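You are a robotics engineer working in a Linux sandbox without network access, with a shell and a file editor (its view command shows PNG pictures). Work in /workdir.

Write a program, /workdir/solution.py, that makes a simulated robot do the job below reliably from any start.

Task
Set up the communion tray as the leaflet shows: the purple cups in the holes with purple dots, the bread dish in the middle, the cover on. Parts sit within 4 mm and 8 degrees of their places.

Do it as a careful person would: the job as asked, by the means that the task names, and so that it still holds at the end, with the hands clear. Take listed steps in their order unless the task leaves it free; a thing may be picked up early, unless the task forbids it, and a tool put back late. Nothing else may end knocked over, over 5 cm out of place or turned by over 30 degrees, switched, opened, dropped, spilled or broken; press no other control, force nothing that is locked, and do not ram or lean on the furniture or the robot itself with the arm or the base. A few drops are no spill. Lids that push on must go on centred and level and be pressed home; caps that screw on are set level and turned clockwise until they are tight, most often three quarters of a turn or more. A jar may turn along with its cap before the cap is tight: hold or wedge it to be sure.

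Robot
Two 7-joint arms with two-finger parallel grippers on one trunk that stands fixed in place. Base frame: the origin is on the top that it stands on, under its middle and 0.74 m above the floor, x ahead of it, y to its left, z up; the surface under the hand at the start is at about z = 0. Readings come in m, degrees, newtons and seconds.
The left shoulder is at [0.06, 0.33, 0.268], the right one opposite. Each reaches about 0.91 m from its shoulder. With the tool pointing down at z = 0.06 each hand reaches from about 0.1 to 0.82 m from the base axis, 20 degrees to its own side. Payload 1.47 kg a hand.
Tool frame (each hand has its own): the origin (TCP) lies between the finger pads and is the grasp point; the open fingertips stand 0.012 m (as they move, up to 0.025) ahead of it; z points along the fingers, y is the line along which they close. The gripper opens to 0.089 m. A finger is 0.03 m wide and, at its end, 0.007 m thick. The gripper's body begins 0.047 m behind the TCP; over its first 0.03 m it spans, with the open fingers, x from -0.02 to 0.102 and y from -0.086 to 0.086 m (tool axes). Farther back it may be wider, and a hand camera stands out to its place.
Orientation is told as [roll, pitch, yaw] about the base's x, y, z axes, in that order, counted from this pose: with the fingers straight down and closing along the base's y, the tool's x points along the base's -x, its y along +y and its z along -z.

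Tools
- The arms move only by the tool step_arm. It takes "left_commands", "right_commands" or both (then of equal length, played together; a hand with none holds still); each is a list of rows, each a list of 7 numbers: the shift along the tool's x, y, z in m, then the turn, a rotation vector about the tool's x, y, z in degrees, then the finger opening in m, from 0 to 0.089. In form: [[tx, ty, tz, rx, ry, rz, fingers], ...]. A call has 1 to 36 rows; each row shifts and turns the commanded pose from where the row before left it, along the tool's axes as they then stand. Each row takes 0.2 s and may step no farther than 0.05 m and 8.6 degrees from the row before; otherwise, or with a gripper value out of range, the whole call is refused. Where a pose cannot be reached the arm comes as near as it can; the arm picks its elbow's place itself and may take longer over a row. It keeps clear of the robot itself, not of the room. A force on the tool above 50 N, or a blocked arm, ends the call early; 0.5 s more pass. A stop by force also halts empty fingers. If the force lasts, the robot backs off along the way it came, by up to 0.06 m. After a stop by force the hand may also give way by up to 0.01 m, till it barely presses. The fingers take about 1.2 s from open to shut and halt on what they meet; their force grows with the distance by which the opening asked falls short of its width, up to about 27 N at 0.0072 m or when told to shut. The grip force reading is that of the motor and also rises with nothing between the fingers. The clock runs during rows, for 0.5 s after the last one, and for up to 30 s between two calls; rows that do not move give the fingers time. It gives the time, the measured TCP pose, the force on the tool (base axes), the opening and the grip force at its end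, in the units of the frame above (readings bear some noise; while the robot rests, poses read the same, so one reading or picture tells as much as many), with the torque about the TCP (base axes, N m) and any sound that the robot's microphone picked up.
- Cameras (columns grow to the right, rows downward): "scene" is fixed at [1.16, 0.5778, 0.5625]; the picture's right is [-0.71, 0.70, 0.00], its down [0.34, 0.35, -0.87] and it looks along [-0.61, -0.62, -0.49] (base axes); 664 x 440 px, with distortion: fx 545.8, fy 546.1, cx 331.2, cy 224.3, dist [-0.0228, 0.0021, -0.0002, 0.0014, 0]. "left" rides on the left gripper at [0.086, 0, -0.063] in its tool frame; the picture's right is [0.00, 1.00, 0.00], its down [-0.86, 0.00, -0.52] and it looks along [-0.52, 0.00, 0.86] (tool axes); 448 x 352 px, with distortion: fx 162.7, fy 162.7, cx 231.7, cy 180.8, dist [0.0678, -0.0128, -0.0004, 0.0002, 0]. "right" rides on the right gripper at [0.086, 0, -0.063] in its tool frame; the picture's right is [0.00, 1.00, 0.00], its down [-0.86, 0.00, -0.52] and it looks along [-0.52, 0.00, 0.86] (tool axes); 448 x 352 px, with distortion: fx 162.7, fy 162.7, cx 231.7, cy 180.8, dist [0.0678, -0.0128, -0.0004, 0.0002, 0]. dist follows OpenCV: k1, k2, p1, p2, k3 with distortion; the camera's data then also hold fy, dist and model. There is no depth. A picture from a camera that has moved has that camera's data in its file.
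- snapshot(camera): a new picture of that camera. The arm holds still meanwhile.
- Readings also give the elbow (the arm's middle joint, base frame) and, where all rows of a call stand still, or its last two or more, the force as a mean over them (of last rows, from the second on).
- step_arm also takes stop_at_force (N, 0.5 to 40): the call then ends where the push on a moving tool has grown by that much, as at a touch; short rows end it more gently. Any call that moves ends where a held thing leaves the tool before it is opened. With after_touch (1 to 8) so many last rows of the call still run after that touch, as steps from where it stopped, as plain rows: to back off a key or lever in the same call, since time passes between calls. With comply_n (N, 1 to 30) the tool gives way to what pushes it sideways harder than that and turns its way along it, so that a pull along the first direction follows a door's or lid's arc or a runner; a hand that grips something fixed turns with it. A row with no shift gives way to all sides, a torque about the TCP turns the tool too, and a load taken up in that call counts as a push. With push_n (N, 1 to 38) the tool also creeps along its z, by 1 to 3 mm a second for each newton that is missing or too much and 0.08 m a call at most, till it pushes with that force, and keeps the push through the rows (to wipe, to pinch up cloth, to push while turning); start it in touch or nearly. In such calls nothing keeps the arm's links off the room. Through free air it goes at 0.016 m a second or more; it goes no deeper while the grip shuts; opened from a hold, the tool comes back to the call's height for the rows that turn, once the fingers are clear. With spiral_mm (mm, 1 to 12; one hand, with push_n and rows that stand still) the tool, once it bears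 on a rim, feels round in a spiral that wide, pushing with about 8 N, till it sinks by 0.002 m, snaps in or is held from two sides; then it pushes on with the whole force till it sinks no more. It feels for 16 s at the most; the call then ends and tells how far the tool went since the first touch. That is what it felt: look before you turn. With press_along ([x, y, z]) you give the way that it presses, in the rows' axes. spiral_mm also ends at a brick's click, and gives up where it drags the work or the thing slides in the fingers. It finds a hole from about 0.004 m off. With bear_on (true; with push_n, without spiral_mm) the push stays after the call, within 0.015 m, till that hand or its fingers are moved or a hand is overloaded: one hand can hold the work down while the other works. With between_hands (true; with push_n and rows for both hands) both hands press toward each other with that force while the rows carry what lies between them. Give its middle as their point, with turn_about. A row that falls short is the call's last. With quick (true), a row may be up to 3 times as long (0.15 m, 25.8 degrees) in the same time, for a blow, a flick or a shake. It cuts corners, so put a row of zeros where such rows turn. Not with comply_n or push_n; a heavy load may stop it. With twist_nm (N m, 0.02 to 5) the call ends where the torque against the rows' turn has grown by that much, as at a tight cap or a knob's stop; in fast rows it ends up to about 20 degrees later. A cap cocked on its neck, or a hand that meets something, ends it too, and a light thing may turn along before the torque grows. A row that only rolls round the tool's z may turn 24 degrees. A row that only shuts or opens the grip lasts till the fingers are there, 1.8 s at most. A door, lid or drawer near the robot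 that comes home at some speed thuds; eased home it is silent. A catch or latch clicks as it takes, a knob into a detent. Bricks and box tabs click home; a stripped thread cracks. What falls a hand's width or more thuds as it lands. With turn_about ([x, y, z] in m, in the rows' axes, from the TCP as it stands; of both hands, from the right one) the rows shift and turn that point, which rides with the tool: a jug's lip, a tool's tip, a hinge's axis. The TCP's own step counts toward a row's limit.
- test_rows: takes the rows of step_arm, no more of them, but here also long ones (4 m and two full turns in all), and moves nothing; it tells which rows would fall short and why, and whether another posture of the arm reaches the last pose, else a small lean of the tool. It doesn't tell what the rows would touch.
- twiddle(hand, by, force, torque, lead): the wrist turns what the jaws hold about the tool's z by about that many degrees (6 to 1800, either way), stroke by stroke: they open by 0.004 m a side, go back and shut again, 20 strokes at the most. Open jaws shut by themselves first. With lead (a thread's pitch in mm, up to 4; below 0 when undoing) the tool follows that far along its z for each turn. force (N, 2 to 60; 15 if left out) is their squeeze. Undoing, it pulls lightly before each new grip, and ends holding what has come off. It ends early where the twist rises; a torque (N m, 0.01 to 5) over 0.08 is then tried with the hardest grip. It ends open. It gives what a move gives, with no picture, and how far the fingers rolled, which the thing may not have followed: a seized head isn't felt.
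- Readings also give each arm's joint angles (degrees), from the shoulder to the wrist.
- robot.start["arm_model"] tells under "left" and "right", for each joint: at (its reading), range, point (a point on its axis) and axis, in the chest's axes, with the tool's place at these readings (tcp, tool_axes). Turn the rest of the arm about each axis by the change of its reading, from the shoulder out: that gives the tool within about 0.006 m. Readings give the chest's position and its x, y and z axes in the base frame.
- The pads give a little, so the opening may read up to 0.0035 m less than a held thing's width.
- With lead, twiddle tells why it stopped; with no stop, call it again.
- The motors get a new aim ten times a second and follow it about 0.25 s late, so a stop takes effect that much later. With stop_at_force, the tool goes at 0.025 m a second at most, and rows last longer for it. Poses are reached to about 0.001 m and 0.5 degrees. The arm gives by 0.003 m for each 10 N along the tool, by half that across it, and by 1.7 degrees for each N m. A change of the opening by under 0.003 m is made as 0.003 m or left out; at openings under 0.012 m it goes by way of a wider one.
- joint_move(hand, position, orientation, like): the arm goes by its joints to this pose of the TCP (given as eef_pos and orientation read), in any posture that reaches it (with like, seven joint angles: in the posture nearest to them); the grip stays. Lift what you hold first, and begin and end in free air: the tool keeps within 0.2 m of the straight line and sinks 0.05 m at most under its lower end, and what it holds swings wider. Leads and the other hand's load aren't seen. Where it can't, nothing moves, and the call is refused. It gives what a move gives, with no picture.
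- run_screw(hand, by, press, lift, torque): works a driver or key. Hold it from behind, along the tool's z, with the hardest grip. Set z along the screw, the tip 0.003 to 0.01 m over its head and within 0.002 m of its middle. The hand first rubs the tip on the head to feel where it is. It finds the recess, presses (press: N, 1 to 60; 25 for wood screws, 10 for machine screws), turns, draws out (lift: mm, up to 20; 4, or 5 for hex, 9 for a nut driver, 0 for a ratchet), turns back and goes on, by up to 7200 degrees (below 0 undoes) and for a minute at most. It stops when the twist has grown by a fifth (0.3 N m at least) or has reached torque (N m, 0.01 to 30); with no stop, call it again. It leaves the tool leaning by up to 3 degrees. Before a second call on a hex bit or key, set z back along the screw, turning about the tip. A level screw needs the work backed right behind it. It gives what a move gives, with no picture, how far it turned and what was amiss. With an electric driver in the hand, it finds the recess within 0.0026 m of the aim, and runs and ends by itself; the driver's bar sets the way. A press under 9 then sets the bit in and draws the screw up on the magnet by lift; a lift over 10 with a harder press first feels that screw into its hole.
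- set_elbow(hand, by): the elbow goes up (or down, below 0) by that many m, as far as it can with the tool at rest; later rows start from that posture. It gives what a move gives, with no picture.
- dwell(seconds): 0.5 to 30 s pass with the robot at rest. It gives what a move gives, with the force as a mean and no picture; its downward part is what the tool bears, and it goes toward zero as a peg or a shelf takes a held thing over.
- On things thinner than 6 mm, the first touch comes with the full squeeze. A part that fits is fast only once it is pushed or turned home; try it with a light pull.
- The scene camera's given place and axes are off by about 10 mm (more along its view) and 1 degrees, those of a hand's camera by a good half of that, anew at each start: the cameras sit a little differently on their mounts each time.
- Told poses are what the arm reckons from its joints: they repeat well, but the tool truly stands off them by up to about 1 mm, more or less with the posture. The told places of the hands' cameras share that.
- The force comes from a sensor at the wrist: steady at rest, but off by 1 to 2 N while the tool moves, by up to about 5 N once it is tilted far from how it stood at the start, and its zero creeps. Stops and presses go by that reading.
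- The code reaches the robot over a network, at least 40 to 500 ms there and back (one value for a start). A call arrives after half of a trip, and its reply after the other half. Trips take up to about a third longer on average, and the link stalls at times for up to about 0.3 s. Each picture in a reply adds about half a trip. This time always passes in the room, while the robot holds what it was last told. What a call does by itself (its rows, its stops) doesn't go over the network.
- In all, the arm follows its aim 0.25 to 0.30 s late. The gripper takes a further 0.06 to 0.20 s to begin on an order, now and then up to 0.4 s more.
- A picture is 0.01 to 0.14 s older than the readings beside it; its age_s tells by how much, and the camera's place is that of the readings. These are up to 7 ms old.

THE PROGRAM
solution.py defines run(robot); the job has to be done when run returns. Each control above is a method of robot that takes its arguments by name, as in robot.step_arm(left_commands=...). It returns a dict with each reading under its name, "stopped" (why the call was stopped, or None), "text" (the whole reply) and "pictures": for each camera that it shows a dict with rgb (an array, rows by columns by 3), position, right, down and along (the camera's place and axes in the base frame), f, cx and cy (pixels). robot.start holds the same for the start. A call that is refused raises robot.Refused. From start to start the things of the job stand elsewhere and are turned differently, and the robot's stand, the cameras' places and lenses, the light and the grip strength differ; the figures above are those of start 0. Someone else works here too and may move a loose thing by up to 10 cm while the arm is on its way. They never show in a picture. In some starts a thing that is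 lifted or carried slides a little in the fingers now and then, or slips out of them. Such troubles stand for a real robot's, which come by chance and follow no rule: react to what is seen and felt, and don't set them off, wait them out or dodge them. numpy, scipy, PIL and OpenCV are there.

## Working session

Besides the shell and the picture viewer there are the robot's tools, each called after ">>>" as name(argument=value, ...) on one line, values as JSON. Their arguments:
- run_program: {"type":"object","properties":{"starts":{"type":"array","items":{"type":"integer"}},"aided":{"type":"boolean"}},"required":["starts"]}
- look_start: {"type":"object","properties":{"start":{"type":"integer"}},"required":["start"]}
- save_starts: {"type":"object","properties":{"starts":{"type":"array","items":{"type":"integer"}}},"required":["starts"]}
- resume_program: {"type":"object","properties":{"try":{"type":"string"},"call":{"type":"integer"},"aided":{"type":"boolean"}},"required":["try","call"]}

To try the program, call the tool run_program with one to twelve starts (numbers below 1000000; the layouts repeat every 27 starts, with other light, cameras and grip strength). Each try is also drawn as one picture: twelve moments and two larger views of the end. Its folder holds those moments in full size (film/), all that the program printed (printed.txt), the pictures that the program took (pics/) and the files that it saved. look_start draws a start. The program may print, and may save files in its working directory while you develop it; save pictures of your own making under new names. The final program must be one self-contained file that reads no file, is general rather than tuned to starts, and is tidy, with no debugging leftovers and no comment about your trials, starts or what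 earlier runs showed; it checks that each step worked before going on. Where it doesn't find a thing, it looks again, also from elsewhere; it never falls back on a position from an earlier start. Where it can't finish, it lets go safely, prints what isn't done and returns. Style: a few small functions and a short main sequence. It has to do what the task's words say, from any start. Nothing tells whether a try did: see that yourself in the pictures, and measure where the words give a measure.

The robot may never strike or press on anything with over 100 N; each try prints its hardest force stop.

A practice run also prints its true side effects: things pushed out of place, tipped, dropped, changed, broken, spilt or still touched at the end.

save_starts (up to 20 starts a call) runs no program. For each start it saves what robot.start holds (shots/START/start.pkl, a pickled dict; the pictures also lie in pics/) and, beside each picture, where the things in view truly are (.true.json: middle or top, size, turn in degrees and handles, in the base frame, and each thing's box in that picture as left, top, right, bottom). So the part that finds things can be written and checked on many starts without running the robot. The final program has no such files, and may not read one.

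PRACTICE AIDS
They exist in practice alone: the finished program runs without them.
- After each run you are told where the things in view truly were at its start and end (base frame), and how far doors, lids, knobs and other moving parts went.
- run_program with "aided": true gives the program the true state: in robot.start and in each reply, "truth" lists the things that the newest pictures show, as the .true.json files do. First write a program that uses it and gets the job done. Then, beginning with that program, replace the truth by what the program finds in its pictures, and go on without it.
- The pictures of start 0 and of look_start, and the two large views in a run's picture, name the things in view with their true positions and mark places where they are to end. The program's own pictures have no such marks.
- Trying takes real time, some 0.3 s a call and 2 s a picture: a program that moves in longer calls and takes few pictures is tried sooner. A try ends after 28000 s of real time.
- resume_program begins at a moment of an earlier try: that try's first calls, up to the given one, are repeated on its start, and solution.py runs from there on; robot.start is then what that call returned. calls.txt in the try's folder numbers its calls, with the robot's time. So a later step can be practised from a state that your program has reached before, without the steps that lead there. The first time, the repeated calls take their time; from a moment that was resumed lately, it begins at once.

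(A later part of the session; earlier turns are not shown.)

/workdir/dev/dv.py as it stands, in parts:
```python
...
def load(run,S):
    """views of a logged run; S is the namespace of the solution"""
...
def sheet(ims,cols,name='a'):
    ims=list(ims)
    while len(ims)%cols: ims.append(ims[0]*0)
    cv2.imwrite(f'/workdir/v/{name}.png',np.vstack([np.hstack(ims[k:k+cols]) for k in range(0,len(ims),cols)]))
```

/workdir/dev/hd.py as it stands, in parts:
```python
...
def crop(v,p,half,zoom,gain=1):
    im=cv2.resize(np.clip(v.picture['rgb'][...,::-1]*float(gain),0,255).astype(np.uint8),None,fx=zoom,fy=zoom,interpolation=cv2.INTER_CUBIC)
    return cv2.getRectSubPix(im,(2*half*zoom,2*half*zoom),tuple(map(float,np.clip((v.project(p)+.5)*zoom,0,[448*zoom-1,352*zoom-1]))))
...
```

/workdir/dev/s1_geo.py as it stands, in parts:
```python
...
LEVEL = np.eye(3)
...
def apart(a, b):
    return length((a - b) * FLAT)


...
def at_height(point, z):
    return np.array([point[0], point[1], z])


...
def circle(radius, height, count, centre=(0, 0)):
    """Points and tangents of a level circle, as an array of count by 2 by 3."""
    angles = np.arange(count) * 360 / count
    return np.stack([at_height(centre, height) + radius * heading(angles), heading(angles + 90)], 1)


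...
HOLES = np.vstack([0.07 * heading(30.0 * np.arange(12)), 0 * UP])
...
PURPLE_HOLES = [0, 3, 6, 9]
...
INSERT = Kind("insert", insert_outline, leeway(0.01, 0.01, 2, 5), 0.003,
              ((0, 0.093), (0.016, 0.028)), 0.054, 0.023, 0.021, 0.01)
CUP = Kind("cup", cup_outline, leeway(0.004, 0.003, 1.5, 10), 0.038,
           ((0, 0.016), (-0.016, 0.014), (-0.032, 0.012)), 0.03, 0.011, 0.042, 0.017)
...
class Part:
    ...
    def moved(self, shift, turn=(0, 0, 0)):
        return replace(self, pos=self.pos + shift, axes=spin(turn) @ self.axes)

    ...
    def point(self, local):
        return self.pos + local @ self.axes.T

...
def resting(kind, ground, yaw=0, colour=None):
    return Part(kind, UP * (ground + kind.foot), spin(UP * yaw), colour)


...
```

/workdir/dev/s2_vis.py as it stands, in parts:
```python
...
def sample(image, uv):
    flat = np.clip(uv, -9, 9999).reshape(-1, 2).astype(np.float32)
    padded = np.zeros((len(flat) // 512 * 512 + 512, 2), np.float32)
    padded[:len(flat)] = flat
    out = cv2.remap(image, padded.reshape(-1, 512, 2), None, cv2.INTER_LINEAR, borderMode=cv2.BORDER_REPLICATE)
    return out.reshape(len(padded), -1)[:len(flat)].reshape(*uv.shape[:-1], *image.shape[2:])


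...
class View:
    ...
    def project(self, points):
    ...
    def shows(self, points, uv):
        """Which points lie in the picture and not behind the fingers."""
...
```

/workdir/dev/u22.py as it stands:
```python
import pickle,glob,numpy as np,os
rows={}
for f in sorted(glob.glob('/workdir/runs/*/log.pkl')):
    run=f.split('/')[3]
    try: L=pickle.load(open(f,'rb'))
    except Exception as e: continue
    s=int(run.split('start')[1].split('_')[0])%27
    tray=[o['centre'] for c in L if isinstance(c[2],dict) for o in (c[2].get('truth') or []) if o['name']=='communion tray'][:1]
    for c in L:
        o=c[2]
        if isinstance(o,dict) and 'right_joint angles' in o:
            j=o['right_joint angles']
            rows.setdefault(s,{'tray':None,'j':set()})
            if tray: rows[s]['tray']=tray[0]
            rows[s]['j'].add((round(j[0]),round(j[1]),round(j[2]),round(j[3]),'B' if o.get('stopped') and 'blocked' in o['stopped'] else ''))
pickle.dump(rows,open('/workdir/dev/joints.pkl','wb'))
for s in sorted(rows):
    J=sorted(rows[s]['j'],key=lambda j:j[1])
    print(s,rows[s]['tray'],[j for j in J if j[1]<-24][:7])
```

```bash
cd /workdir; sed -i 's/    s=int(run/    L=[c for c in L if len(c)>2]\n    s=int(run/' dev/u22.py; time python3 dev/u22.py
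```

```text
0 [0.52, -0.025, 0.014] [(4, -44, -19, 174, ''), (4, -44, -19, 173, ''), (2, -33, -5, 167, ''), (-2, -32, -14, 151, ''), (64, -31, -69, 119, ''), (7, -29, -16, 160, ''), (8, -29, -17, 160, '')]
1 [0.529, -0.011, 0.014] [(22, -43, -30, 170, ''), (28, -36, -21, 167, ''), (28, -36, -21, 168, ''), (2, -29, 3, 152, ''), (84, -28, -50, 120, ''), (21, -27, -11, 150, ''), (2, -26, 7, 150, '')]
2 [0.519, -0.028, 0.014] [(15, -39, -8, 171, ''), (63, -26, -25, 125, ''), (17, -25, -8, 158, '')]
3 [0.457, -0.077, 0.014] [(20, -38, -25, 169, ''), (77, -37, -47, 129, ''), (26, -26, -25, 157, '')]
4 [0.513, -0.028, 0.014] [(16, -46, -3, 175, ''), (4, -34, -20, 151, ''), (18, -32, 2, 166, ''), (16, -30, -4, 162, ''), (-10, -30, 15, 152, ''), (31, -29, -7, 149, ''), (16, -29, -4, 161, '')]
5 [0.521, -0.054, 0.014] [(21, -39, -26, 169, ''), (5, -32, 24, 156, ''), (-13, -31, 6, 164, 'B'), (-14, -31, 5, 160, 'B'), (-13, -30, 6, 165, 'B'), (-14, -28, 5, 162, 'B'), (-6, -27, 14, 150, '')]
6 [0.462, -0.041, 0.014] [(-5, -49, 16, 176, '')]
7 [0.539, -0.039, 0.014] [(7, -41, -16, 172, ''), (17, -26, -8, 150, ''), (12, -25, -14, 158, '')]
8 [0.444, -0.017, 0.014] [(8, -40, -12, 172, ''), (12, -35, -2, 169, ''), (22, -30, -17, 152, ''), (16, -26, -6, 150, ''), (-1, -26, 10, 150, ''), (11, -26, -35, 146, ''), (30, -25, -29, 146, '')]
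9 [0.449, -0.077, 0.014] [(19, -45, -24, 172, ''), (26, -28, -26, 158, ''), (10, -26, -1, 150, ''), (82, -25, -49, 120, '')]
10 [0.539, -0.023, 0.014] [(19, -47, -28, 172, ''), (82, -26, -49, 120, ''), (-2, -26, 10, 150, '')]
11 [0.457, -0.04, 0.014] [(25, -49, -23, 174, ''), (80, -32, -49, 126, '')]
12 [0.463, -0.05, 0.014] [(20, -57, -25, 177, ''), (47, -31, -62, 149, '')]
13 [0.467, -0.009, 0.014] [(175, -82, -86, 85, ''), (175, -82, -85, 85, ''), (176, -82, -85, 85, ''), (175, -81, -86, 84, ''), (175, -79, -88, 83, ''), (131, -78, -87, 76, ''), (130, -76, -88, 78, '')]
14 [0.511, -0.033, 0.014] [(-16, -53, -4, 178, ''), (1, -29, 4, 152, ''), (-10, -27, 21, 158, ''), (20, -27, -18, 150, ''), (32, -26, -39, 151, ''), (6, -26, 3, 150, '')]
15 [0.535, -0.029, 0.014] [(-19, -52, -6, 178, ''), (-20, -45, 4, 162, ''), (-20, -43, 4, 165, 'B'), (-26, -39, 13, 168, 'B'), (-23, -39, 9, 168, 'B'), (-19, -31, 28, 160, ''), (-10, -28, 19, 159, '')]
16 [0.544, -0.017, 0.014] [(19, -45, -27, 172, ''), (5, -26, 4, 150, '')]
19 [0.546, -0.032, 0.014] [(4, -52, -19, 177, ''), (8, -39, -10, 170, ''), (4, -34, -20, 151, ''), (8, -33, -16, 163, ''), (-26, -31, 33, 149, ''), (32, -29, -7, 149, ''), (-28, -26, 25, 151, '')]
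real	0m3.132s
user	0m1.218s
sys	0m1.218s
```

```bash
cd /workdir; grep -nE "MISHAP|STOP|MOVE|SOUND" runs/018_start8/log.txt | cut -c1-200; echo; awk 'NR>=100 && NR<=175' runs/018_start8/log.txt | cut -c1-220
```

```text
152: 360.1 #333 MISHAP the cup is not where it was
167: 428.8 #401 MISHAP the next purple cup is not to be seen
224: 572.6 #536   STOP stopped in row 6 (left hand): the held thing left the tool; the commanded pose is now the measured one
225: 572.6 #536 MISHAP the cup is not between the fingers
226: 572.6 #536   MOVE left [0.505 0.019 0.111] [17.2 32.  -0.7] [30.0, 20.5, 0.9, 110.7, 0.7, 48.0, -28.9]

 272.9 #254   inspect.polished [] -> [0.925 <purple cup [ 0.5386 -0.4684  0.0181] t2 b2 d[-0.4  0.6 -0.9] t0 y-97.0>]
 272.9 #254   pick.best_grasp [right] -> [0.039 [ 0.5385 -0.4692  0.0481] M]
 277.6 #258   pick.fit [[v250 v253 v257]] -> <purple cup [ 0.5388 -0.4683  0.0184] t2 b2 d[-0.2  0.7 -0.6] t0 y-97.0>
 277.6 #258     support 0.77
 277.6 #258     support 0.92
 281.3 #260   feel False [-0.6 -0.5  0.4] z 0.0488
 283.6 #261   grip 0.024 0.0316 24.6 [-0.3, -0.2, 0.4]
 283.6 #261 place [ right  -90.216]
 288.9 #266    prior  d[-0.4  0.8 -0.9] t2 y-95.0
 288.9 #266   check_grip.fit [[v265] M] -> <purple cup [ 0.3736 -0.019   0.0709] t1 b4 d[-0.4 -0.  -1.1] t2 y-95.0>
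 288.9 #266   follow.fit [[v265]] -> < insert [ 0.4432 -0.0175  0.0195] t0 b-0 d[-0.8  0.5  0.5] t0 y90.0>
 288.9 #266     support 0.72
 293.8 #269   feel True [0.1 0.5 7.8] z 0.0534
 295.3 #270   grip 0.043 0.0432 0.0 [-0.4, 0.1, 0.3]
 296.7 #273   holes 4 ['0.80p']
 296.7 #273 pick [ right <white cup [ 0.6146 -0.2117  0.0253] t3 b-1 d[-0.4  0.3  0.3] t0 y-1.0> -150.057]
 303.8 #279   inspect.polished [] -> [0.905 <white cup [ 0.6148 -0.2115  0.0267] t2 b-1 d[-0.2  0.5  1.7] t0 y-1.0>]
 303.8 #279   pick.best_grasp [right] -> [0.014 [ 0.615  -0.2125  0.0567] M]
 307.4 #283   pick.fit [[v275 v278 v282]] -> <white cup [ 0.6151 -0.2116  0.0262] t2 b-2 d[0.1 0.4 1.2] t0 y-1.0>
 307.4 #283     support 0.8
 307.4 #283     support 0.9
 311.1 #285   feel False [ 0.5 -0.   0.5] z 0.0567
 313.4 #286   grip 0.024 0.0316 27.9 [-0.1, -0.2, 0.3]
 313.4 #286 place [ right  -150.057]
 317.5 #291    prior  d[0.3 1.1 1.1] t2 y-14.0
 317.5 #291   check_grip.fit [[v290] M] -> <white cup [ 0.4777 -0.0787  0.0688] t1 b-15 d[-0.3  0.3 -1.2] t2 y-14.0>
 317.5 #291   follow.fit [[v290]] -> < insert [ 0.4438 -0.0182  0.0195] t0 b-0 d[-0.2 -0.2  0.5] t0 y90.0>
 317.5 #291     support 0.73
 322.2 #294   feel True [0.3 0.  7.5] z 0.0553
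 323.5 #295   grip 0.043 0.0432 0.0 [-0.3, 0.1, 0.2]
 324.9 #298   holes 5 ['0.76w']
 324.9 #298 pick [ right <white cup [ 0.6004 -0.2651  0.0248] t2 b-0 d[-0.6 -0.1 -0.2] t0 y90.0> -210.120]
 329.1 #304   inspect.polished [] -> [0.923 <white cup [ 0.6004 -0.2647  0.0277] t2 b-5 d[-0.6  0.3  2.7] t0 y90.0>]
 329.1 #304   pick.best_grasp [right] -> [0.031 [ 0.6016 -0.2649  0.0577] M]
 332.6 #308   pick.fit [[v300 v303 v307]] -> <white cup [ 0.6008 -0.2649  0.0269] t1 b-5 d[-0.2  0.1  1.9] t0 y90.0>
 332.6 #308     support 0.6
 332.6 #308     support 0.92
 336.4 #310   feel False [ 0.4 -0.2 -0.8] z 0.0561
 338.5 #311   grip 0.024 0.0308 21.5 [-0.3, -0.2, 0.3]
 338.5 #311 place [ right  -210.120]
 342.8 #316    prior  d[-0.3  0.1  2.6] t1 y92.0
 342.8 #316   check_grip.fit [[v315] M] -> <white cup [ 0.4085 -0.0785  0.0685] t3 b-2 d[-0.5  0.5 -0.5] t1 y92.0>
 342.8 #316   follow.fit [[v315]] -> < insert [ 0.4436 -0.0181  0.0195] t0 b-0 d[-0.4 -0.1  0.5] t0 y90.0>
 342.8 #316     support 0.68
 347.4 #319   feel True [-0.1  0.3  7.2] z 0.0544
 349.0 #320   grip 0.043 0.0424 0.0 [-0.2, -0.1, 0.1]
 350.6 #323   holes 6 ['0.72w']
 350.6 #323 pick [ right <white cup [ 0.6784 -0.2659  0.0244] t2 b-0 d[-0.6  0.1 -0.6] t0 y56.0> -120.223]
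 355.1 #329   inspect.polished [] -> [0.882 <white cup [ 0.6791 -0.265   0.0269] t1 b0 d[0.1 1.  1.9] t0 y56.0>]
 355.1 #329   pick.best_grasp [right] -> [0.059 [ 0.6795 -0.2654  0.0569] M]
 360.1 #333   pick.fit [[v325 v328 v332]] -> <white cup [ 0.6791 -0.2651  0.0268] t1 b0 FALSE>
 360.1 #333     support -0.0
 360.1 #333 MISHAP the cup is not where it was
 360.1 #333 recover []
 418.9 #392   find.polished [] -> [0.806 < tray [ 0.443  -0.0177  0.0134] t0 b0 d[-1.  -0.7 -0.6] t0 y90.0>]
 418.9 #392   find.polished [] -> [0.261 < tray [ 0.4336 -0.0537  0.014 ] t0 b0 FALSE>]
 418.9 #392   find.polished [] -> [0.239 < tray [ 0.4706 -0.0551  0.0139] t0 b0 FALSE>]
 428.8 #401   holes 5 ['0.78-', '0.13w', '0.13w', '0.78p', '0.14w', '-0.00w', '0.85p', '0.12w', '0.79w', '0.76p', '0.81w', '0.19w', '0.21w'] < insert [ 0.4438 -0.0179  0.0195] t0 b-0 d[-0.2  0.1  0.5] t0 y90.0> < tray [ 
 428.8 #401 survey
           <gold bread dish [ 0.6569 -0.4498  0.0183] t10 b0 d[-0.1  0.2 -0.7] t10 y35.0>
           <gold cover [0.4234 0.3026 0.0512] t3 b-3 d[-0.8 -0.1 -1.8] t3 y178.0>
           <white cup [0.4951 0.1555 0.0243] t2 b0 d[-0.9 -0.5 -0.7] t0 y62.0>
           <white cup [0.6003 0.2701 0.0223] t2 b-0 d[-0.7 -0.9 -2.7] t0 y90.0>
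           <white cup [ 0.587  -0.2266  0.0251] t2 b-0 d[-1.   0.4  0.1] t0 y59.0>
           <white cup [0.6643 0.1379 0.0247] t2 b-0 d[-0.7 -0.1 -0.3] t0 y90.0>
           <white cup [ 0.6271 -0.3358  0.0249] t2 b-0 d[-0.9  0.2 -0.1] t0 y-171.0>
           <white cup [0.6002 0.2042 0.0238] t1 b-0 d[-0.8 -0.8 -1.2] t0 y90.0>
 428.8 #401 MISHAP the next purple cup is not to be seen
 428.8 #401 recover []
 469.7 #439   joint_move [21.2, 32.9, 0.5, 79.3, -0.3, 67.8, 21.9]
 492.9 #462   find.polished [] -> [0.799 < tray [ 0.4429 -0.0175  0.0134] t0 b0 d[-1.1 -0.5 -0.6] t0 y90.0>]
 492.9 #462   find.polished [] -> [0.254 < tray [ 0.4352 -0.0534  0.0141] t0 b0 FALSE>]
 492.9 #462   find.polished [] -> [0.238 < tray [ 0.4707 -0.0555  0.0139] t0 b0 FALSE>]
 502.2 #471   holes 6 ['0.76p', '0.13w', '0.17w', '0.77p', '0.09w', '-0.01w', '0.82p', '0.13w', '0.76w', '0.73p', '0.73w', '0.17w', '0.22w'] < insert [ 0.4437 -0.0175  0.0195] t0 b0 d[-0.3  0.5  0.5] t0 y90.0> < tray [ 0
 502.2 #471 survey
           <gold bread dish [ 0.6569 -0.4497  0.0184] t10 b0 d[-0.1  0.3 -0.6] t10 y35.0>
```

```bash
cd /workdir; cat > dev/u23.py <<'E'
exec(open('/workdir/dev/hd.py').read())
V,arms,T=load('018_start8',globals())
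vs=[v for v in V if 393<v.call<=401]
ins=resting(INSERT,.018,0).moved(np.array([.4438,-.0179,0]))
ims=[]
for v in vs:
    ims.append(crop(v,ins.pos,100,2))
    for h in PURPLE_HOLES:
        s=Part(CUP,at_height(ins.point(HOLES[h]),.042),LEVEL)
        pts=s.point(np.vstack([circle(share*.03,0,12) for share in (.13,.26,.38)])[:,0])
        hue=sample(v.hue,v.project(pts))-v.arm.grey
        print(v.call,h,round(apart(v.eye,s.pos),3),v.shows(s.pos,v.project(s.pos)),np.mean(hue.min(1)>.15).round(2),np.median(hue,0))
sheet(ims,3)
E
python3 dev/u23.py
```

```text
394 0 0.01 True 0.25 [0.0833 0.3242]
394 3 0.095 True 1.0 [0.6359 1.122 ]
394 6 0.131 True 1.0 [0.4109 0.8252]
394 9 0.09 True 1.0 [0.6363 1.1197]
397 0 0.071 True 0.39 [0.1311 0.4033]
397 3 0.029 True 1.0 [0.394  0.7948]
397 6 0.109 True 1.0 [0.595  1.0503]
397 9 0.127 True 1.0 [0.5583 1.02  ]
400 0 0.078 True 0.47 [0.1404 0.4163]
400 3 0.128 True 1.0 [0.5465 1.0196]
400 6 0.103 True 1.0 [0.5949 1.0529]
400 9 0.021 True 1.0 [0.3676 0.7457]
```

View /workdir/v/a.png

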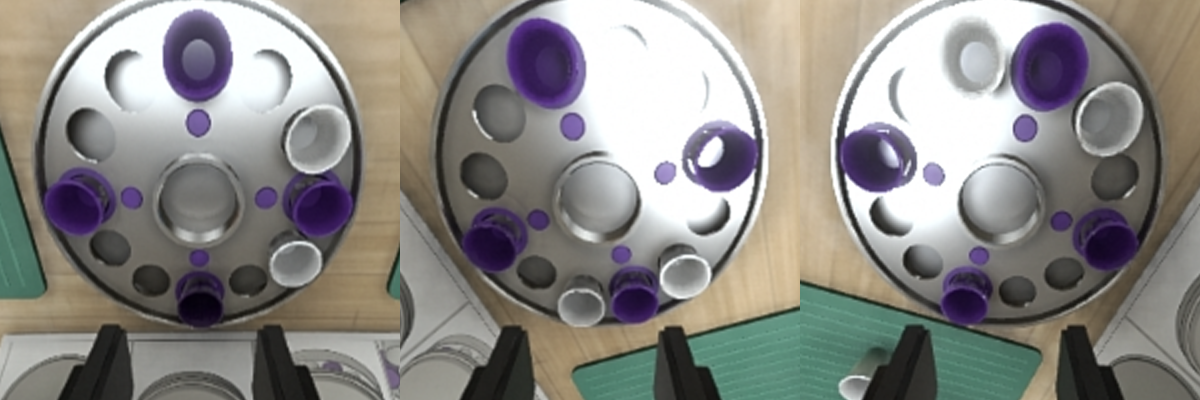

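```bash
cd /workdir; for s in 10 11 16; do echo == $s; grep -nE "MISHAP|STOP|MOVE|SOUND" runs/018_start$s/log.txt | cut -c1-200; grep -E "follow.fit|tray \[" runs/018_start$s/log.txt | grep -v FALSE | sed -E 's/\[\[v[0-9]+\]\]//' | cut -c1-150 | awk '{print}' | head -40; done
```

```text
== 10
15:  53.5 #53 MISHAP the insert is not where it was
141: 334.4 #320 MISHAP the tray is not where it was
  42.7 #37   find.polished [] -> [0.786 < tray [ 0.5388 -0.0226  0.0139] t0 b0 d[-0.2  0.4 -0.1] t0 y84.0>]
  42.7 #37   find.polished [] -> [0.416 < tray [ 0.5474 -0.009   0.0141] t0 b0 d[ 8.4 14.   0.1] t0 y84.0>]
  45.5 #43   inspect.polished [] -> [0.806 < tray [ 0.5385 -0.0223  0.0136] t0 b0 d[-0.5  0.7 -0.4] t0 y84.0>]
  62.7 #66   find.polished [] -> [0.788 < tray [ 0.5387 -0.0223  0.0141] t0 b0 d[-0.3  0.7  0.1] t0 y84.0>]
  62.7 #66   find.polished [] -> [0.415 < tray [ 0.5474 -0.0083  0.014 ] t0 b0 d[ 8.4 14.7 -0. ] t0 y84.0>]
  65.5 #72   inspect.polished [] -> [0.829 < tray [ 0.5386 -0.0224  0.0141] t0 b0 d[-0.4  0.6  0.1] t0 y84.0>]
 181.1 #194   find.polished [] -> [0.855 < tray [ 0.5397 -0.0215  0.0141] t0 b0 d[0.7 1.5 0.1] t0 y84.0>]
 190.7 #203   holes 0 ['0.20w', '0.14w', '0.16w', '0.05-', '0.09w', '-0.02w', '0.00-', '0.02w', '0.08w', '0.16-', '0.13w', '0.16w', '0.23w'] < insert 
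 209.7 #221   follow.fit  -> < insert [ 0.5389 -0.0215  0.0195] t0 b-0 d[-0.1  0.5  0.5] t0 y90.0>
 238.4 #247   follow.fit  -> < insert [ 0.5386 -0.0222  0.0195] t0 b-0 d[-0.4 -0.2  0.5] t0 y90.0>
 266.4 #272   follow.fit  -> < insert [ 0.5395 -0.022   0.0195] t0 b0 d[-0.5 -0.   0.5] t0 y90.0>
 334.4 #320   follow.fit  -> < insert [ 0.5395 -0.0222  0.0195] t0 b1 d[-4.5 -1.2  0.5] t0 y90.0>
 406.0 #387   find.polished [] -> [0.875 < tray [ 0.5432 -0.0216  0.0141] t0 b0 d[0.2 0.4 0.1] t0 y84.0>]
 414.8 #396   holes 3 ['0.82p', '0.11w', '0.15w', '0.77p', '0.08w', '0.02w', '-0.01-', '0.05w', '0.11w', '0.78p', '0.14w', '0.15w', '0.13w'] < insert 
 437.6 #414   follow.fit  -> < insert [ 0.545  -0.0217  0.0195] t0 b0 d[ 1.  -0.7  0.5] t0 y90.0>
 462.4 #439   follow.fit  -> < insert [ 0.5449 -0.0212  0.0195] t0 b1 d[0.9 0.8 0.5] t0 y91.0>
 486.3 #464   follow.fit  -> < insert [ 0.5441 -0.021   0.0195] t0 b1 d[0.1 1.  0.5] t0 y91.0>
 512.0 #489   follow.fit  -> < insert [ 0.5443 -0.0222  0.0195] t0 b1 d[ 0.3 -0.2  0.5] t0 y91.0>
 539.0 #515   follow.fit  -> < insert [ 0.5439 -0.0218  0.0195] t0 b1 d[-0.1  0.2  0.5] t0 y91.0>
 562.1 #540   follow.fit  -> < insert [ 0.5434 -0.0223  0.0195] t0 b1 d[-0.6 -0.3  0.5] t0 y91.0>
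 588.7 #565   follow.fit  -> < insert [ 0.5436 -0.0223  0.0195] t0 b1 d[-0.4 -0.3  0.5] t0 y91.0>
 614.1 #590   follow.fit  -> < insert [ 0.5439 -0.0226  0.0195] t0 b1 d[-0.1 -0.6  0.5] t0 y91.0>
 677.0 #638   follow.fit  -> < insert [ 0.5436 -0.0217  0.0195] t0 b0 d[-0.4  1.3  0.5] t0 y90.0>
 707.2 #664   follow.fit  -> < insert [ 0.5435 -0.0218  0.0195] t0 b-0 d[-0.5  0.2  0.5] t0 y90.0>
 711.9 #670   follow.fit  -> < insert [ 0.5435 -0.0214  0.0195] t0 b-0 d[-0.5 -0.4  0.5] t0 y90.0>
 716.4 #676   follow.fit  -> < insert [ 0.5433 -0.0214  0.0195] t0 b-0 d[-0.7 -0.4  0.5] t0 y90.0>
 738.5 #696   find.polished [] -> [0.814 < tray [ 0.5432 -0.0216  0.0143] t0 b0 d[0.2 0.4 0.3] t0 y84.0>]
 748.7 #705   holes 13 ['0.75p', '0.68w', '0.70w', '0.77p', '0.77w', '0.69w', '0.78p', '0.70w', '0.77w', '0.77p', '0.77w', '0.45w', '0.94g'] < insert 
== 11
  40.2 #37   find.polished [] -> [0.713 < tray [ 0.4587 -0.0402  0.0139] t0 b0 d[ 1.7 -0.2 -0.1] t0 y85.0>]
  40.2 #37   find.polished [] -> [0.352 < tray [ 0.471  -0.053   0.0141] t0 b0 d[ 14.  -13.    0.1] t0 y85.0>]
  43.3 #43   inspect.polished [] -> [0.844 < tray [ 0.4573 -0.04    0.0139] t0 b0 d[ 0.3 -0.  -0.1] t0 y85.0>]
 152.5 #164   find.polished [] -> [0.830 < tray [ 0.4571 -0.0401  0.0142] t0 b0 d[ 0.1 -0.1  0.2] t0 y85.0>]
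 161.2 #173   holes 0 ['0.17-', '0.16-', '0.27w', '0.20-', '0.14w', '0.09w', '0.06-', '0.10w', '0.17w', '0.21-', '0.22w', '0.16w', '0.20w'] < insert [
 178.8 #191   follow.fit  -> < insert [ 0.4575 -0.0397  0.0195] t0 b0 d[-0.5  0.3  0.5] t0 y90.0>
 203.7 #216   follow.fit  -> < insert [ 0.458  -0.0372  0.0195] t0 b1 d[-0.  -1.2  0.5] t0 y91.0>
 231.0 #242   follow.fit  -> < insert [ 0.4598 -0.0382  0.0195] t0 b1 d[-1.2 -1.2  0.5] t0 y90.0>
 256.6 #267   follow.fit  -> < insert [ 0.4611 -0.0376  0.0195] t0 b0 d[ 0.1 -0.6  0.5] t0 y90.0>
 281.2 #292   follow.fit  -> < insert [ 0.4609 -0.0371  0.0195] t0 b-0 d[-0.1 -0.1  0.5] t0 y90.0>
 304.6 #317   follow.fit  -> < insert [ 0.4611 -0.0372  0.0195] t0 b-0 d[ 0.1 -0.2  0.5] t0 y90.0>
 330.6 #342   follow.fit  -> < insert [ 0.4609 -0.0369  0.0195] t0 b-0 d[-0.1  0.1  0.5] t0 y90.0>
 356.0 #367   follow.fit  -> < insert [ 0.4613 -0.0373  0.0195] t0 b0 d[ 0.3 -0.3  0.5] t0 y90.0>
 383.8 #393   follow.fit  -> < insert [ 0.4617 -0.0383  0.0195] t0 b1 d[ 0.7 -1.3  0.5] t0 y90.0>
 407.2 #418   follow.fit  -> < insert [ 0.4611 -0.0371  0.0195] t0 b1 d[ 0.1 -0.1  0.5] t0 y90.0>
 432.1 #443   follow.fit  -> < insert [ 0.4615 -0.0382  0.0195] t0 b1 d[ 0.5 -1.2  0.5] t0 y90.0>
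 457.8 #468   follow.fit  -> < insert [ 0.4613 -0.0368  0.0195] t0 b0 d[0.3 0.2 0.5] t0 y90.0>
 486.1 #494   follow.fit  -> < insert [ 0.4616 -0.0372  0.0195] t0 b0 d[ 0.6 -0.2  0.5] t0 y90.0>
 506.9 #514   find.polished [] -> [0.812 < tray [ 0.4602 -0.0371  0.0141] t0 b0 d[ 0.2 -0.1  0.1] t0 y86.0>]
 516.1 #523   holes 13 ['0.75p', '0.45w', '0.66w', '0.66p', '0.70w', '0.60w', '0.76p', '0.71w', '0.74w', '0.63p', '0.75w', '0.67w', '0.93g'] < insert 
== 16
110: 281.5 #265   STOP stopped in row 10 (right hand): the held thing left the tool; the commanded pose is now the measured one
111: 281.5 #265 MISHAP the cup is not between the fingers
112: 281.5 #265   MOVE right [ 0.473 -0.016  0.111] [  2.1 -49.8   0.5] [22.6, 16.5, 9.3, 115.4, 0.2, 53.8, -57.5]
269: 620.4 #562 MISHAP the cup does not go into its place
  43.9 #37   find.polished [] -> [0.809 < tray [ 0.5428 -0.0171  0.0143] t0 b0 d[-1.2 -0.1  0.3] t0 y89.0>]
  43.9 #37   find.polished [] -> [0.413 < tray [ 5.544e-01 -2.000e-04  1.400e-02] t0 b0 d[10.4 16.8  0. ] t0 y89.0>]
  47.2 #43   inspect.polished [] -> [0.825 < tray [ 0.5424 -0.0173  0.0141] t0 b0 d[-1.6 -0.3  0.1] t0 y89.0>]
 169.3 #165   find.polished [] -> [0.868 < tray [ 0.5436 -0.0175  0.0141] t0 b0 d[-0.4 -0.5  0.1] t0 y89.0>]
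 178.6 #174   holes 0 ['0.20w', '0.17w', '0.17w', '0.04-', '0.11w', '0.01w', '0.03-', '0.03w', '0.11w', '0.18-', '0.11w', '0.16w', '0.25w'] < insert [
 197.7 #192   follow.fit  -> < insert [ 0.5424 -0.016   0.0195] t0 b0 d[ 0.4 -1.   0.5] t0 y90.0>
 224.8 #217   follow.fit  -> < insert [ 0.5424 -0.0155  0.0195] t0 b-0 d[ 0.4 -0.5  0.5] t0 y90.0>
 254.7 #243   follow.fit  -> < insert [ 0.542  -0.0161  0.0195] t0 b-0 d[-0.  -1.1  0.5] t0 y90.0>
 341.6 #324   find.polished [] -> [0.860 < tray [ 0.5439 -0.0172  0.0141] t0 b0 d[-0.1 -0.2  0.1] t0 y89.0>]
 353.4 #334   holes 3 ['0.82p', '0.15w', '0.17w', '0.81p', '0.12w', '-0.03w', '0.03-', '0.04w', '0.09w', '0.84p', '0.13w', '0.17w', '0.19w'] < insert 
 547.4 #485   follow.fit  -> < insert [ 0.5428 -0.0164  0.0195] t0 b1 d[-0.2 -1.4  0.5] t0 y91.0>
 573.0 #510   follow.fit  -> < insert [ 0.5428 -0.0164  0.0195] t0 b0 d[-0.2 -1.4  0.5] t0 y91.0>
 597.6 #535   follow.fit  -> < insert [ 0.5428 -0.0164  0.0195] t0 b0 d[-0.2 -1.4  0.5] t0 y91.0>
 602.0 #541   follow.fit  -> < insert [ 0.5417 -0.0167  0.0195] t0 b0 d[-1.3 -0.7  0.5] t0 y90.0>
 606.6 #547   follow.fit  -> < insert [ 0.5414 -0.0165  0.0195] t0 b-0 d[-0.6 -0.5  0.5] t0 y90.0>
 611.8 #553   follow.fit  -> < insert [ 0.5418 -0.0165  0.0195] t0 b-0 d[-0.2 -0.5  0.5] t0 y90.0>
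 617.0 #559   follow.fit  -> < insert [ 0.5416 -0.0172  0.0195] t0 b-0 d[-0.4 -1.2  0.5] t0 y90.0>
 689.0 #627   find.polished [] -> [0.879 < tray [ 0.5436 -0.0173  0.0141] t0 b0 d[-0.4 -0.3  0.1] t0 y89.0>]
 698.7 #636   holes 5 ['0.83p', '0.16w', '0.16w', '0.73p', '0.10w', '-0.00w', '0.85p', '0.05w', '0.78w', '0.80p', '0.13w', '0.19w', '0.17w'] < insert 
 717.0 #654   follow.fit  -> < insert [ 0.5424 -0.0166  0.0195] t0 b-0 d[ 0.4 -0.6  0.5] t0 y90.0>
 741.1 #679   follow.fit  -> < insert [ 0.5422 -0.0162  0.0195] t0 b-0 d[ 0.2 -0.2  0.5] t0 y90.0>
 767.5 #704   follow.fit  -> < insert [ 0.5423 -0.0164  0.0195] t0 b-0 d[ 0.3 -0.4  0.5] t0 y90.0>
 796.0 #729   follow.fit  -> < insert [ 0.5421 -0.0164  0.0195] t0 b0 d[ 0.1 -0.4  0.5] t0 y90.0>
 825.6 #755   follow.fit  -> < insert [ 0.5418 -0.0161  0.0195] t0 b-0 d[-0.2 -0.1  0.5] t0 y90.0>
 850.7 #780   follow.fit  -> < insert [ 0.5421 -0.0166  0.0195] t0 b-1 d[ 0.1 -0.6  0.5] t0 y90.0>
 936.7 #849   follow.fit  -> < insert [ 0.5419 -0.0175  0.0195] t0 b-1 d[-0.1 -0.5  0.5] t0 y89.0>
 967.7 #875   follow.fit  -> < insert [ 0.5415 -0.0177  0.0195] t0 b-1 d[-0.5 -0.7  0.5] t0 y89.0>
 972.7 #881   follow.fit  -> < insert [ 0.5413 -0.0173  0.0195] t0 b-1 d[-0.7 -1.3  0.5] t0 y89.0>
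 977.3 #887   follow.fit  -> < insert [ 0.5414 -0.0173  0.0195] t0 b-1 d[-0.6 -1.3  0.5] t0 y89.0>
 999.1 #907   find.polished [] -> [0.840 < tray [ 0.5444 -0.0175  0.0143] t0 b0 d[ 0.4 -0.5  0.3] t0 y89.0>]
1008.0 #916   holes 13 ['0.79p', '0.57w', '0.70w', '0.75p', '0.72w', '0.70w', '0.86p', '0.67w', '0.75w', '0.77p', '0.75w', '0.54w', '0.93g'] < insert 
```

```bash
cd /workdir; sed -n 78,142p runs/018_start10/log.txt | cut -c1-200 | grep -vE "support|best_grasp"; echo; sed -n 48,100p runs/018_start11/log.txt | cut -c1-200 | grep -vE "support|best_grasp"
```

```text
 209.7 #221   check_grip.fit [[v220] M] -> <purple cup [0.5385 0.0487 0.071 ] t2 b-2 d[-1.5  0.7 -2. ] t0 y-170.0>
 209.7 #221   follow.fit [[v220]] -> < insert [ 0.5389 -0.0215  0.0195] t0 b-0 d[-0.1  0.5  0.5] t0 y90.0>
 214.2 #224   feel True [-0.5 -0.2  6.4] z 0.0514
 216.1 #225   grip 0.043 0.0428 0.1 [-0.2, 0.0, 1.0]
 217.4 #228   holes 1 ['0.74p']
 221.4 #229 pick [ right <purple cup [ 0.6534 -0.2839  0.0222] t2 b-0 d[-1.6  1.1 -2.8] t0 y85.0> -180.247]
 224.9 #235   inspect.polished [] -> [0.869 <purple cup [ 0.6543 -0.2855  0.0231] t2 b1 d[-0.7 -0.5 -1.9] t0 y85.0>]
 228.4 #239   pick.fit [[v231 v234 v238]] -> <purple cup [ 0.6541 -0.2852  0.024 ] t1 b1 d[-0.9 -0.2 -1. ] t0 y85.0>
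 231.9 #241   feel False [-0.4  0.4  0.2] z 0.0542
 233.7 #242   grip 0.024 0.0316 21.5 [-0.2, 0.3, -0.2]
 233.7 #242 place [ right  -180.247]
 238.4 #247    prior  d[-1.6  0.4 -2.1] t1 y87.0
 238.4 #247   check_grip.fit [[v246] M] -> <purple cup [ 0.5373 -0.0911  0.0691] t3 b3 d[-2.7 -0.1 -2.9] t1 y87.0>
 238.4 #247   follow.fit [[v246]] -> < insert [ 0.5386 -0.0222  0.0195] t0 b-0 d[-0.4 -0.2  0.5] t0 y90.0>
 242.7 #250   feel True [-0.   0.1  6.3] z 0.0522
 244.2 #251   grip 0.043 0.0432 0.1 [-0.2, 0.8, 0.5]
 245.5 #254   holes 2 ['0.74p']
 245.5 #254 pick [ right <purple cup [ 0.5842 -0.3447  0.0241] t2 b-0 d[-1.8  0.3 -0.9] t0 y85.0> -90.414]
 249.5 #260   inspect.polished [] -> [0.840 <purple cup [ 0.5862 -0.345   0.0225] t3 b0 d[ 0.2  0.  -2.5] t0 y85.0>]
 255.1 #264   pick.fit [[v256 v259 v263]] -> <purple cup [ 0.5866 -0.3452  0.0235] t3 b1 d[ 0.6 -0.2 -1.5] t0 y85.0>
 258.5 #266   feel False [ 0.1  0.9 -1. ] z 0.0525
 260.2 #267   grip 0.024 0.0316 22.3 [-0.2, 0.3, -0.2]
 260.2 #267 place [ right  -90.414]
 266.4 #272    prior  d[ 0.5 -0.1 -0.8] t3 y42.0
 266.4 #272   check_grip.fit [[v271] M] -> <purple cup [ 0.6083 -0.0237  0.0686] t4 b-42 d[ 0.3 -1.7 -2.4] t3 y42.0>
 266.4 #272   follow.fit [[v271]] -> < insert [ 0.5395 -0.022   0.0195] t0 b0 d[-0.5 -0.   0.5] t0 y90.0>
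 270.9 #275   feel True [ 0.4 -0.6  6.4] z 0.0518
 272.4 #276   grip 0.043 0.0432 0.0 [-1.5, 0.7, -0.1]
 273.8 #279   holes 3 ['0.68p']
 277.1 #280 shift [ left <purple cup [0.7247 0.3446 0.0108] t85 b21 d[-0.3  0.6 -2.2] t84 y-67.0>]
 277.1 #280   shift.free_spot [left] -> [[0.5005 0.4211 0.    ] ]
 277.1 #280 pick [ left <purple cup [0.7247 0.3446 0.0108] t85 b21 d[-0.3  0.6 -2.2] t84 y-67.0>]
 283.1 #286   inspect.polished [] -> [0.835 <purple cup [0.7249 0.3444 0.0103] t85 b20 d[-0.1  0.4 -2.7] t84 y-67.0>]
 287.0 #290   pick.fit [[v282 v285 v289]] -> <purple cup [0.725  0.3442 0.0107] t86 b20 d[-0.   0.2 -2.3] t84 y-67.0>
 290.6 #292   feel False [ 1.   0.4 -0.1] z 0.0246
 293.7 #293   grip 0.024 0.0293 16.2 [-0.9, -0.1, 2.2]
 305.1 #298   feel True [-0.1 -0.2  9. ] z 0.0421
 306.8 #299   grip 0.055 0.0552 0.1 [-0.5, 0.5, -1.2]
 311.7 #302 pick [ left <purple cup [0.5038 0.4262 0.019 ] t0 b0 FALSE> 90.146]
 317.8 #308   inspect.polished [] -> [0.906 <purple cup [0.5047 0.4277 0.0175] t1 b0 d[-0.3 -0.3 -1.5] t0 y167.0>]
 323.0 #312   pick.fit [[v304 v307 v311]] -> <purple cup [0.5049 0.4278 0.0183] t1 b1 d[-0.1 -0.2 -0.7] t0 y167.0>
 326.5 #314   feel False [-0.5  0.2  0.5] z 0.0488
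 328.7 #315   grip 0.024 0.0304 16.3 [-0.4, 0.1, 0.2]
 328.7 #315 place [ left  90.146]
 334.4 #320    prior  d[ 0.6 -0.   0.2] t1 y165.0
 334.4 #320   check_grip.fit [[v319] M] -> <purple cup [ 0.4683 -0.0236  0.0722] t3 b-2 d[ 0.3 -0.6  0.2] t1 y165.0>
 334.4 #320   follow.fit [[v319]] -> < insert [ 0.5395 -0.0222  0.0195] t0 b1 d[-4.5 -1.2  0.5] t0 y90.0>
 334.4 #320 MISHAP the tray is not where it was
 334.4 #320 recover []

           <white cup [ 0.6071 -0.2954  0.0247] t2 b-0 d[-0.9 -1.4 -0.3] t0 y87.0>
           <white cup [0.5994 0.2795 0.0245] t2 b0 d[-1.6  0.5 -0.5] t0 y87.0>
           <purple cup [0.6797 0.2227 0.0223] t1 b0 d[ 0.7 -0.3 -2.7] t0 y-1.0>
           <white cup [0.6018 0.3623 0.0266] t3 b-0 d[-1.2 -0.7  1.6] t0 y15.0>
 161.2 #173 pick [ left <purple cup [0.6492 0.1419 0.0233] t2 b0 d[-0.8 -1.1 -1.7] t0 y-108.0> 180.011]
 165.9 #179   inspect.polished [] -> [0.858 <purple cup [0.6491 0.1411 0.0216] t2 b0 d[-0.9 -1.9 -3.4] t0 y-108.0>]
 168.7 #183   pick.fit [[v175 v178 v182]] -> <purple cup [0.6486 0.1416 0.022 ] t2 b-1 d[-1.4 -1.4 -3. ] t0 y-108.0>
 172.9 #185   feel False [ 0.4  0.5 -0.9] z 0.0511
 175.1 #186   grip 0.024 0.0292 17.0 [0.2, -0.3, 0.2]
 175.1 #186 place [ left  180.011]
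 178.8 #191    prior  d[-1.8 -0.3 -2.9] t2 y-111.0
 178.8 #191   check_grip.fit [[v190] M] -> <purple cup [0.4572 0.0301 0.071 ] t4 b-3 d[-2.8  0.1 -3. ] t2 y-111.0>
 178.8 #191   follow.fit [[v190]] -> < insert [ 0.4575 -0.0397  0.0195] t0 b0 d[-0.5  0.3  0.5] t0 y90.0>
 183.1 #194   feel True [-0.4  0.5  5.5] z 0.0496
 184.6 #195   grip 0.043 0.0433 0.0 [-1.0, -2.1, 1.2]
 185.8 #198   holes 1 ['0.38p']
 185.8 #198 pick [ left <purple cup [0.6797 0.2227 0.0223] t1 b0 d[ 0.7 -0.3 -2.7] t0 y-1.0> 90.416]
 189.4 #204   inspect.polished [] -> [0.857 <purple cup [0.6781 0.2222 0.0209] t1 b1 d[-0.9 -0.8 -4.1] t0 y-1.0>]
 193.9 #208   pick.fit [[v200 v203 v207]] -> <purple cup [0.6789 0.223  0.0233] t1 b2 d[-0.1  0.  -1.7] t0 y-1.0>
 197.2 #210   feel False [ 0.5  0.3 -0.6] z 0.0527
 199.4 #211   grip 0.024 0.0315 26.8 [0.3, -0.4, 0.2]
 199.4 #211 place [ left  90.416]
 203.7 #216    prior  d[-0.6  0.  -1.4] t0 y-3.0
 203.7 #216   check_grip.fit [[v215] M] -> <purple cup [ 0.5276 -0.0389  0.0706] t3 b-1 d[-0.4  1.1 -2.4] t0 y-3.0>
 203.7 #216   follow.fit [[v215]] -> < insert [ 0.458  -0.0372  0.0195] t0 b1 d[-0.  -1.2  0.5] t0 y91.0>
 208.1 #219   feel True [ 0.1 -0.5  6.1] z 0.0514
 209.6 #220   grip 0.043 0.0433 0.1 [0.0, -1.0, 0.9]
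 210.8 #223   holes 2 ['0.69p']
 215.1 #224 pick [ right <purple cup [ 0.6132 -0.2312  0.0234] t2 b0 d[-0.8 -0.2 -1.6] t0 y-57.0> -179.436]
 218.6 #230   inspect.polished [] -> [0.888 <purple cup [ 0.613  -0.231   0.0236] t3 b-3 d[-1.  -0.  -1.4] t0 y-57.0>]
 221.9 #234   pick.fit [[v226 v229 v233]] -> <purple cup [ 0.613  -0.2311  0.0244] t2 b-3 d[-1.  -0.1 -0.6] t0 y-57.0>
 225.2 #236   feel False [ 0.2 -0.3  0.1] z 0.0545
 227.4 #237   grip 0.024 0.0313 27.2 [-0.6, 0.5, 0.5]
 227.4 #237 place [ right  -179.436]
 231.0 #242    prior  d[-0.4 -0.  -1.7] t2 y-54.0
 231.0 #242   check_grip.fit [[v241] M] -> <purple cup [ 0.458  -0.1072  0.072 ] t0 b1 d[-1.  -0.2 -1. ] t2 y-54.0>
 231.0 #242   follow.fit [[v241]] -> < insert [ 0.4598 -0.0382  0.0195] t0 b1 d[-1.2 -1.2  0.5] t0 y90.0>
 235.3 #245   feel True [-0.1  0.2  7.6] z 0.052
 236.7 #246   grip 0.043 0.0428 0.0 [-0.4, 0.6, 0.2]
 238.0 #249   holes 3 ['0.77p']
 238.0 #249 pick [ right <purple cup [ 0.6041 -0.3607  0.0236] t1 b0 d[-0.9 -0.7 -1.4] t0 y87.0> -89.038]
```

```bash
cd /workdir; sed -n 236,272p runs/018_start16/log.txt | cut -c1-200 | grep -vE "best_grasp"; grep -E "feel|prior|check_grip|place" runs/018_start16/log.txt | tail -22 | cut -c1-160;  grep -E "feel|prior|check_grip|place" runs/018_start10/log.txt | tail -18 | cut -c1-160
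cat > dev/u24.py <<'E'
exec(open('/workdir/dev/hd.py').read())
V,arms,T=load('018_start16',globals())
vs=[v for v in V if v.call in (509,534,540,558,874,880)]
sheet([crop(v,v.tcp+v.tool[:,2]*.03,75,3) for v in vs],3)
E
python3 dev/u24.py
```

```text
 584.7 #523   inspect.polished [] -> [0.898 <white cup [ 0.678  -0.2233  0.0301] t4 b-1 d[-1.  -1.3  5.1] t0 y-30.0>]
 587.9 #527   pick.fit [[v519 v522 v526]] -> <white cup [ 0.6782 -0.2231  0.0293] t3 b0 d[-0.8 -1.1  4.3] t0 y-30.0>
 587.9 #527     support 0.61
 587.9 #527     support 0.89
 591.6 #529   feel False [ 0.4 -0.9 -0.3] z 0.0589
 593.7 #530   grip 0.024 0.0307 17.3 [0.7, 0.4, 2.8]
 593.7 #530 place [ right  -149.569]
 597.6 #535    prior  d[ 0.7 -2.1  5.3] t3 y-28.0
 597.6 #535   check_grip.fit [[v534] M] -> <white cup [ 0.5796 -0.0743  0.0717] t3 b3 d[ 2.6 -0.3  5.7] t3 y-28.0>
 597.6 #535   follow.fit [[v534]] -> < insert [ 0.5428 -0.0164  0.0195] t0 b0 d[-0.2 -1.4  0.5] t0 y91.0>
 597.6 #535     support 0.72
 601.0 #538   feel True [-0.4  0.3 29.9] z 0.0742
 602.0 #541    prior  d[3.6 1.1 4.2] t5 y-29.0
 602.0 #541   check_grip.fit [[v540] M] -> <white cup [ 0.5771 -0.0768  0.0696] t1 b3 d[3.1 1.2 2.6] t5 y-29.0>
 602.0 #541   follow.fit [[v540]] -> < insert [ 0.5417 -0.0167  0.0195] t0 b0 d[-1.3 -0.7  0.5] t0 y90.0>
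 602.0 #541     support 0.74
 605.6 #544   feel True [ 0.4  0.3 27.6] z 0.0735
 606.6 #547    prior  d[4.  1.8 2.8] t9 y-30.0
 606.6 #547   check_grip.fit [[v546] M] -> <white cup [ 0.5768 -0.0768  0.0712] t0 b3 d[4.8 2.2 3.2] t9 y-30.0>
 606.6 #547   follow.fit [[v546]] -> < insert [ 0.5414 -0.0165  0.0195] t0 b-0 d[-0.6 -0.5  0.5] t0 y90.0>
 606.6 #547     support 0.74
 610.0 #550   feel True [ 0.1 -0.1 28.7] z 0.0744
 611.8 #553    prior  d[5.6 2.4 2.9] t10 y-31.0
 611.8 #553   check_grip.fit [[v552] M] -> <white cup [ 0.5748 -0.0781  0.07  ] t2 b3 d[4.8 1.9 3. ] t10 y-31.0>
 611.8 #553   follow.fit [[v552]] -> < insert [ 0.5418 -0.0165  0.0195] t0 b-0 d[-0.2 -0.5  0.5] t0 y90.0>
 611.8 #553     support 0.73
 616.0 #556   feel True [ 0.3 -0.3 28.9] z 0.0744
 617.0 #559    prior  d[4.7 1.  2.5] t9 y-32.0
 617.0 #559   check_grip.fit [[v558] M] -> <white cup [ 0.5764 -0.0768  0.0712] t0 b3 d[5.4 1.2 3.2] t9 y-32.0>
 617.0 #559   follow.fit [[v558]] -> < insert [ 0.5416 -0.0172  0.0195] t0 b-0 d[-0.4 -1.2  0.5] t0 y90.0>
 617.0 #559     support 0.73
 620.4 #562   feel True [ 0.5  0.8 28.8] z 0.0737
 620.4 #562 MISHAP the cup does not go into its place
 620.4 #562 recover []
 620.4 #562 put_back [ right]
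 626.7 #566   feel True [0.9 0.3 9.4] z 0.0603
 911.2 #827   feel True [-0.  -0.4 12.5] z 0.0495
 930.0 #843   feel False [0.9 0.3 0.4] z 0.0582
 932.2 #844 place [ right  -240.651]
 936.7 #849    prior  d[-0.9 -1.5  2.5] t2 y-30.0
 936.7 #849   check_grip.fit [[v848] M] -> <white cup [ 0.4818 -0.0508  0.0685] t3 b0 d[-0.2 -1.8  0.5] t2 y-30.0>
 941.2 #852   feel True [-0.1  0.3  8.9] z 0.0563
 958.7 #869   feel False [-0.1 -0.3  0.1] z 0.0475
 961.0 #870 place [ right  -90.000]
 967.7 #875    prior  d[-0.8 -0.5  2.2] t2 y-69.0
 967.7 #875   check_grip.fit [[v874] M] -> <gold bread dish [ 0.5425 -0.0189  0.0681] t1 b2 d[-0.5 -2.9  0.1] t2 y-69.0>
 971.7 #878   feel True [ 0.5 -0.4 18. ] z 0.0733
 972.7 #881    prior  d[-0.7 -2.2 -1. ] t2 y-69.0
 972.7 #881   check_grip.fit [[v880] M] -> <gold bread dish [ 0.5406 -0.0186  0.0702] t0 b2 d[-0.4 -3.6 -1.8] t2 y-69.0>
 976.4 #884   feel True [-0.3  0.1 22.6] z 0.0787
 977.3 #887    prior  d[-0.5 -4.3 -1.3] t2 y-69.0
 977.3 #887   check_grip.fit [[v886] M] -> <gold bread dish [ 0.5406 -0.0176  0.0705] t0 b2 d[-0.4 -4.6 -1.5] t2 y-69.0>
 982.0 #890   feel True [0.6 0.  6.8] z 0.0631
1022.5 #928   feel False [ 0.7 -0.5 -0.4] z 0.1008
1024.8 #929 place [ left  90]
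1033.7 #934    prior  d[0.7 0.3 1. ] t1 y-90.0
1033.7 #934   check_grip.fit [[v933] M] -> <gold cover [ 0.5421 -0.0153  0.0931] t1 b-89 d[0.2 0.8 1.1] t1 y-90.0>
1037.7 #937   feel True [ 0.3 -0.5  9.3] z 0.1158
 677.0 #638   check_grip.fit [[v637] M] -> <white cup [0.4815 0.0097 0.0707] t1 b-1 d[-0.5 -1.3 -2.3] t2 y-28.0>
 681.4 #641   feel True [-0.1 -0.1  6.5] z 0.0517
 700.2 #658   feel False [0.1 0.2 1. ] z 0.0481
 702.3 #659 place [ right  -90.000]
 707.2 #664    prior  d[-0.   0.3  1.3] t1 y-69.0
 707.2 #664   check_grip.fit [[v663] M] -> <gold bread dish [ 0.5433 -0.0235  0.0682] t2 b2 d[ 0.3 -2.5 -1.8] t1 y-69.0>
 711.0 #667   feel True [ 0.4  0.6 20.2] z 0.0774
 711.9 #670    prior  d[-0.3 -2.3 -2.4] t1 y-69.0
 711.9 #670   check_grip.fit [[v669] M] -> <gold bread dish [ 0.5429 -0.0228  0.0701] t1 b3 d[-0.1 -2.8 -2.9] t1 y-69.0>
 715.5 #673   feel True [ 0.5 -0.2 20.6] z 0.0784
 716.4 #676    prior  d[-0.1 -3.  -3.5] t2 y-70.0
 716.4 #676   check_grip.fit [[v675] M] -> <gold bread dish [ 0.543  -0.0222  0.0703] t1 b2 d[-0.  -3.2 -3.7] t2 y-70.0>
 720.4 #679   feel True [ 0.2 -0.2 14.8] z 0.0726
 762.9 #717   feel False [ 0.2 -0.5  1.1] z 0.101
 765.1 #718 place [ left  90]
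 769.8 #723    prior  d[ 0.2 -0.5  0. ] t1 y90.0
 769.8 #723   check_grip.fit [[v722] M] -> <gold cover [ 0.5436 -0.0222  0.0945] t0 b90 d[ 0.6 -0.2  0.5] t1 y90.0>
 773.6 #726   feel True [ 0.3 -0.2  8.5] z 0.1161
```

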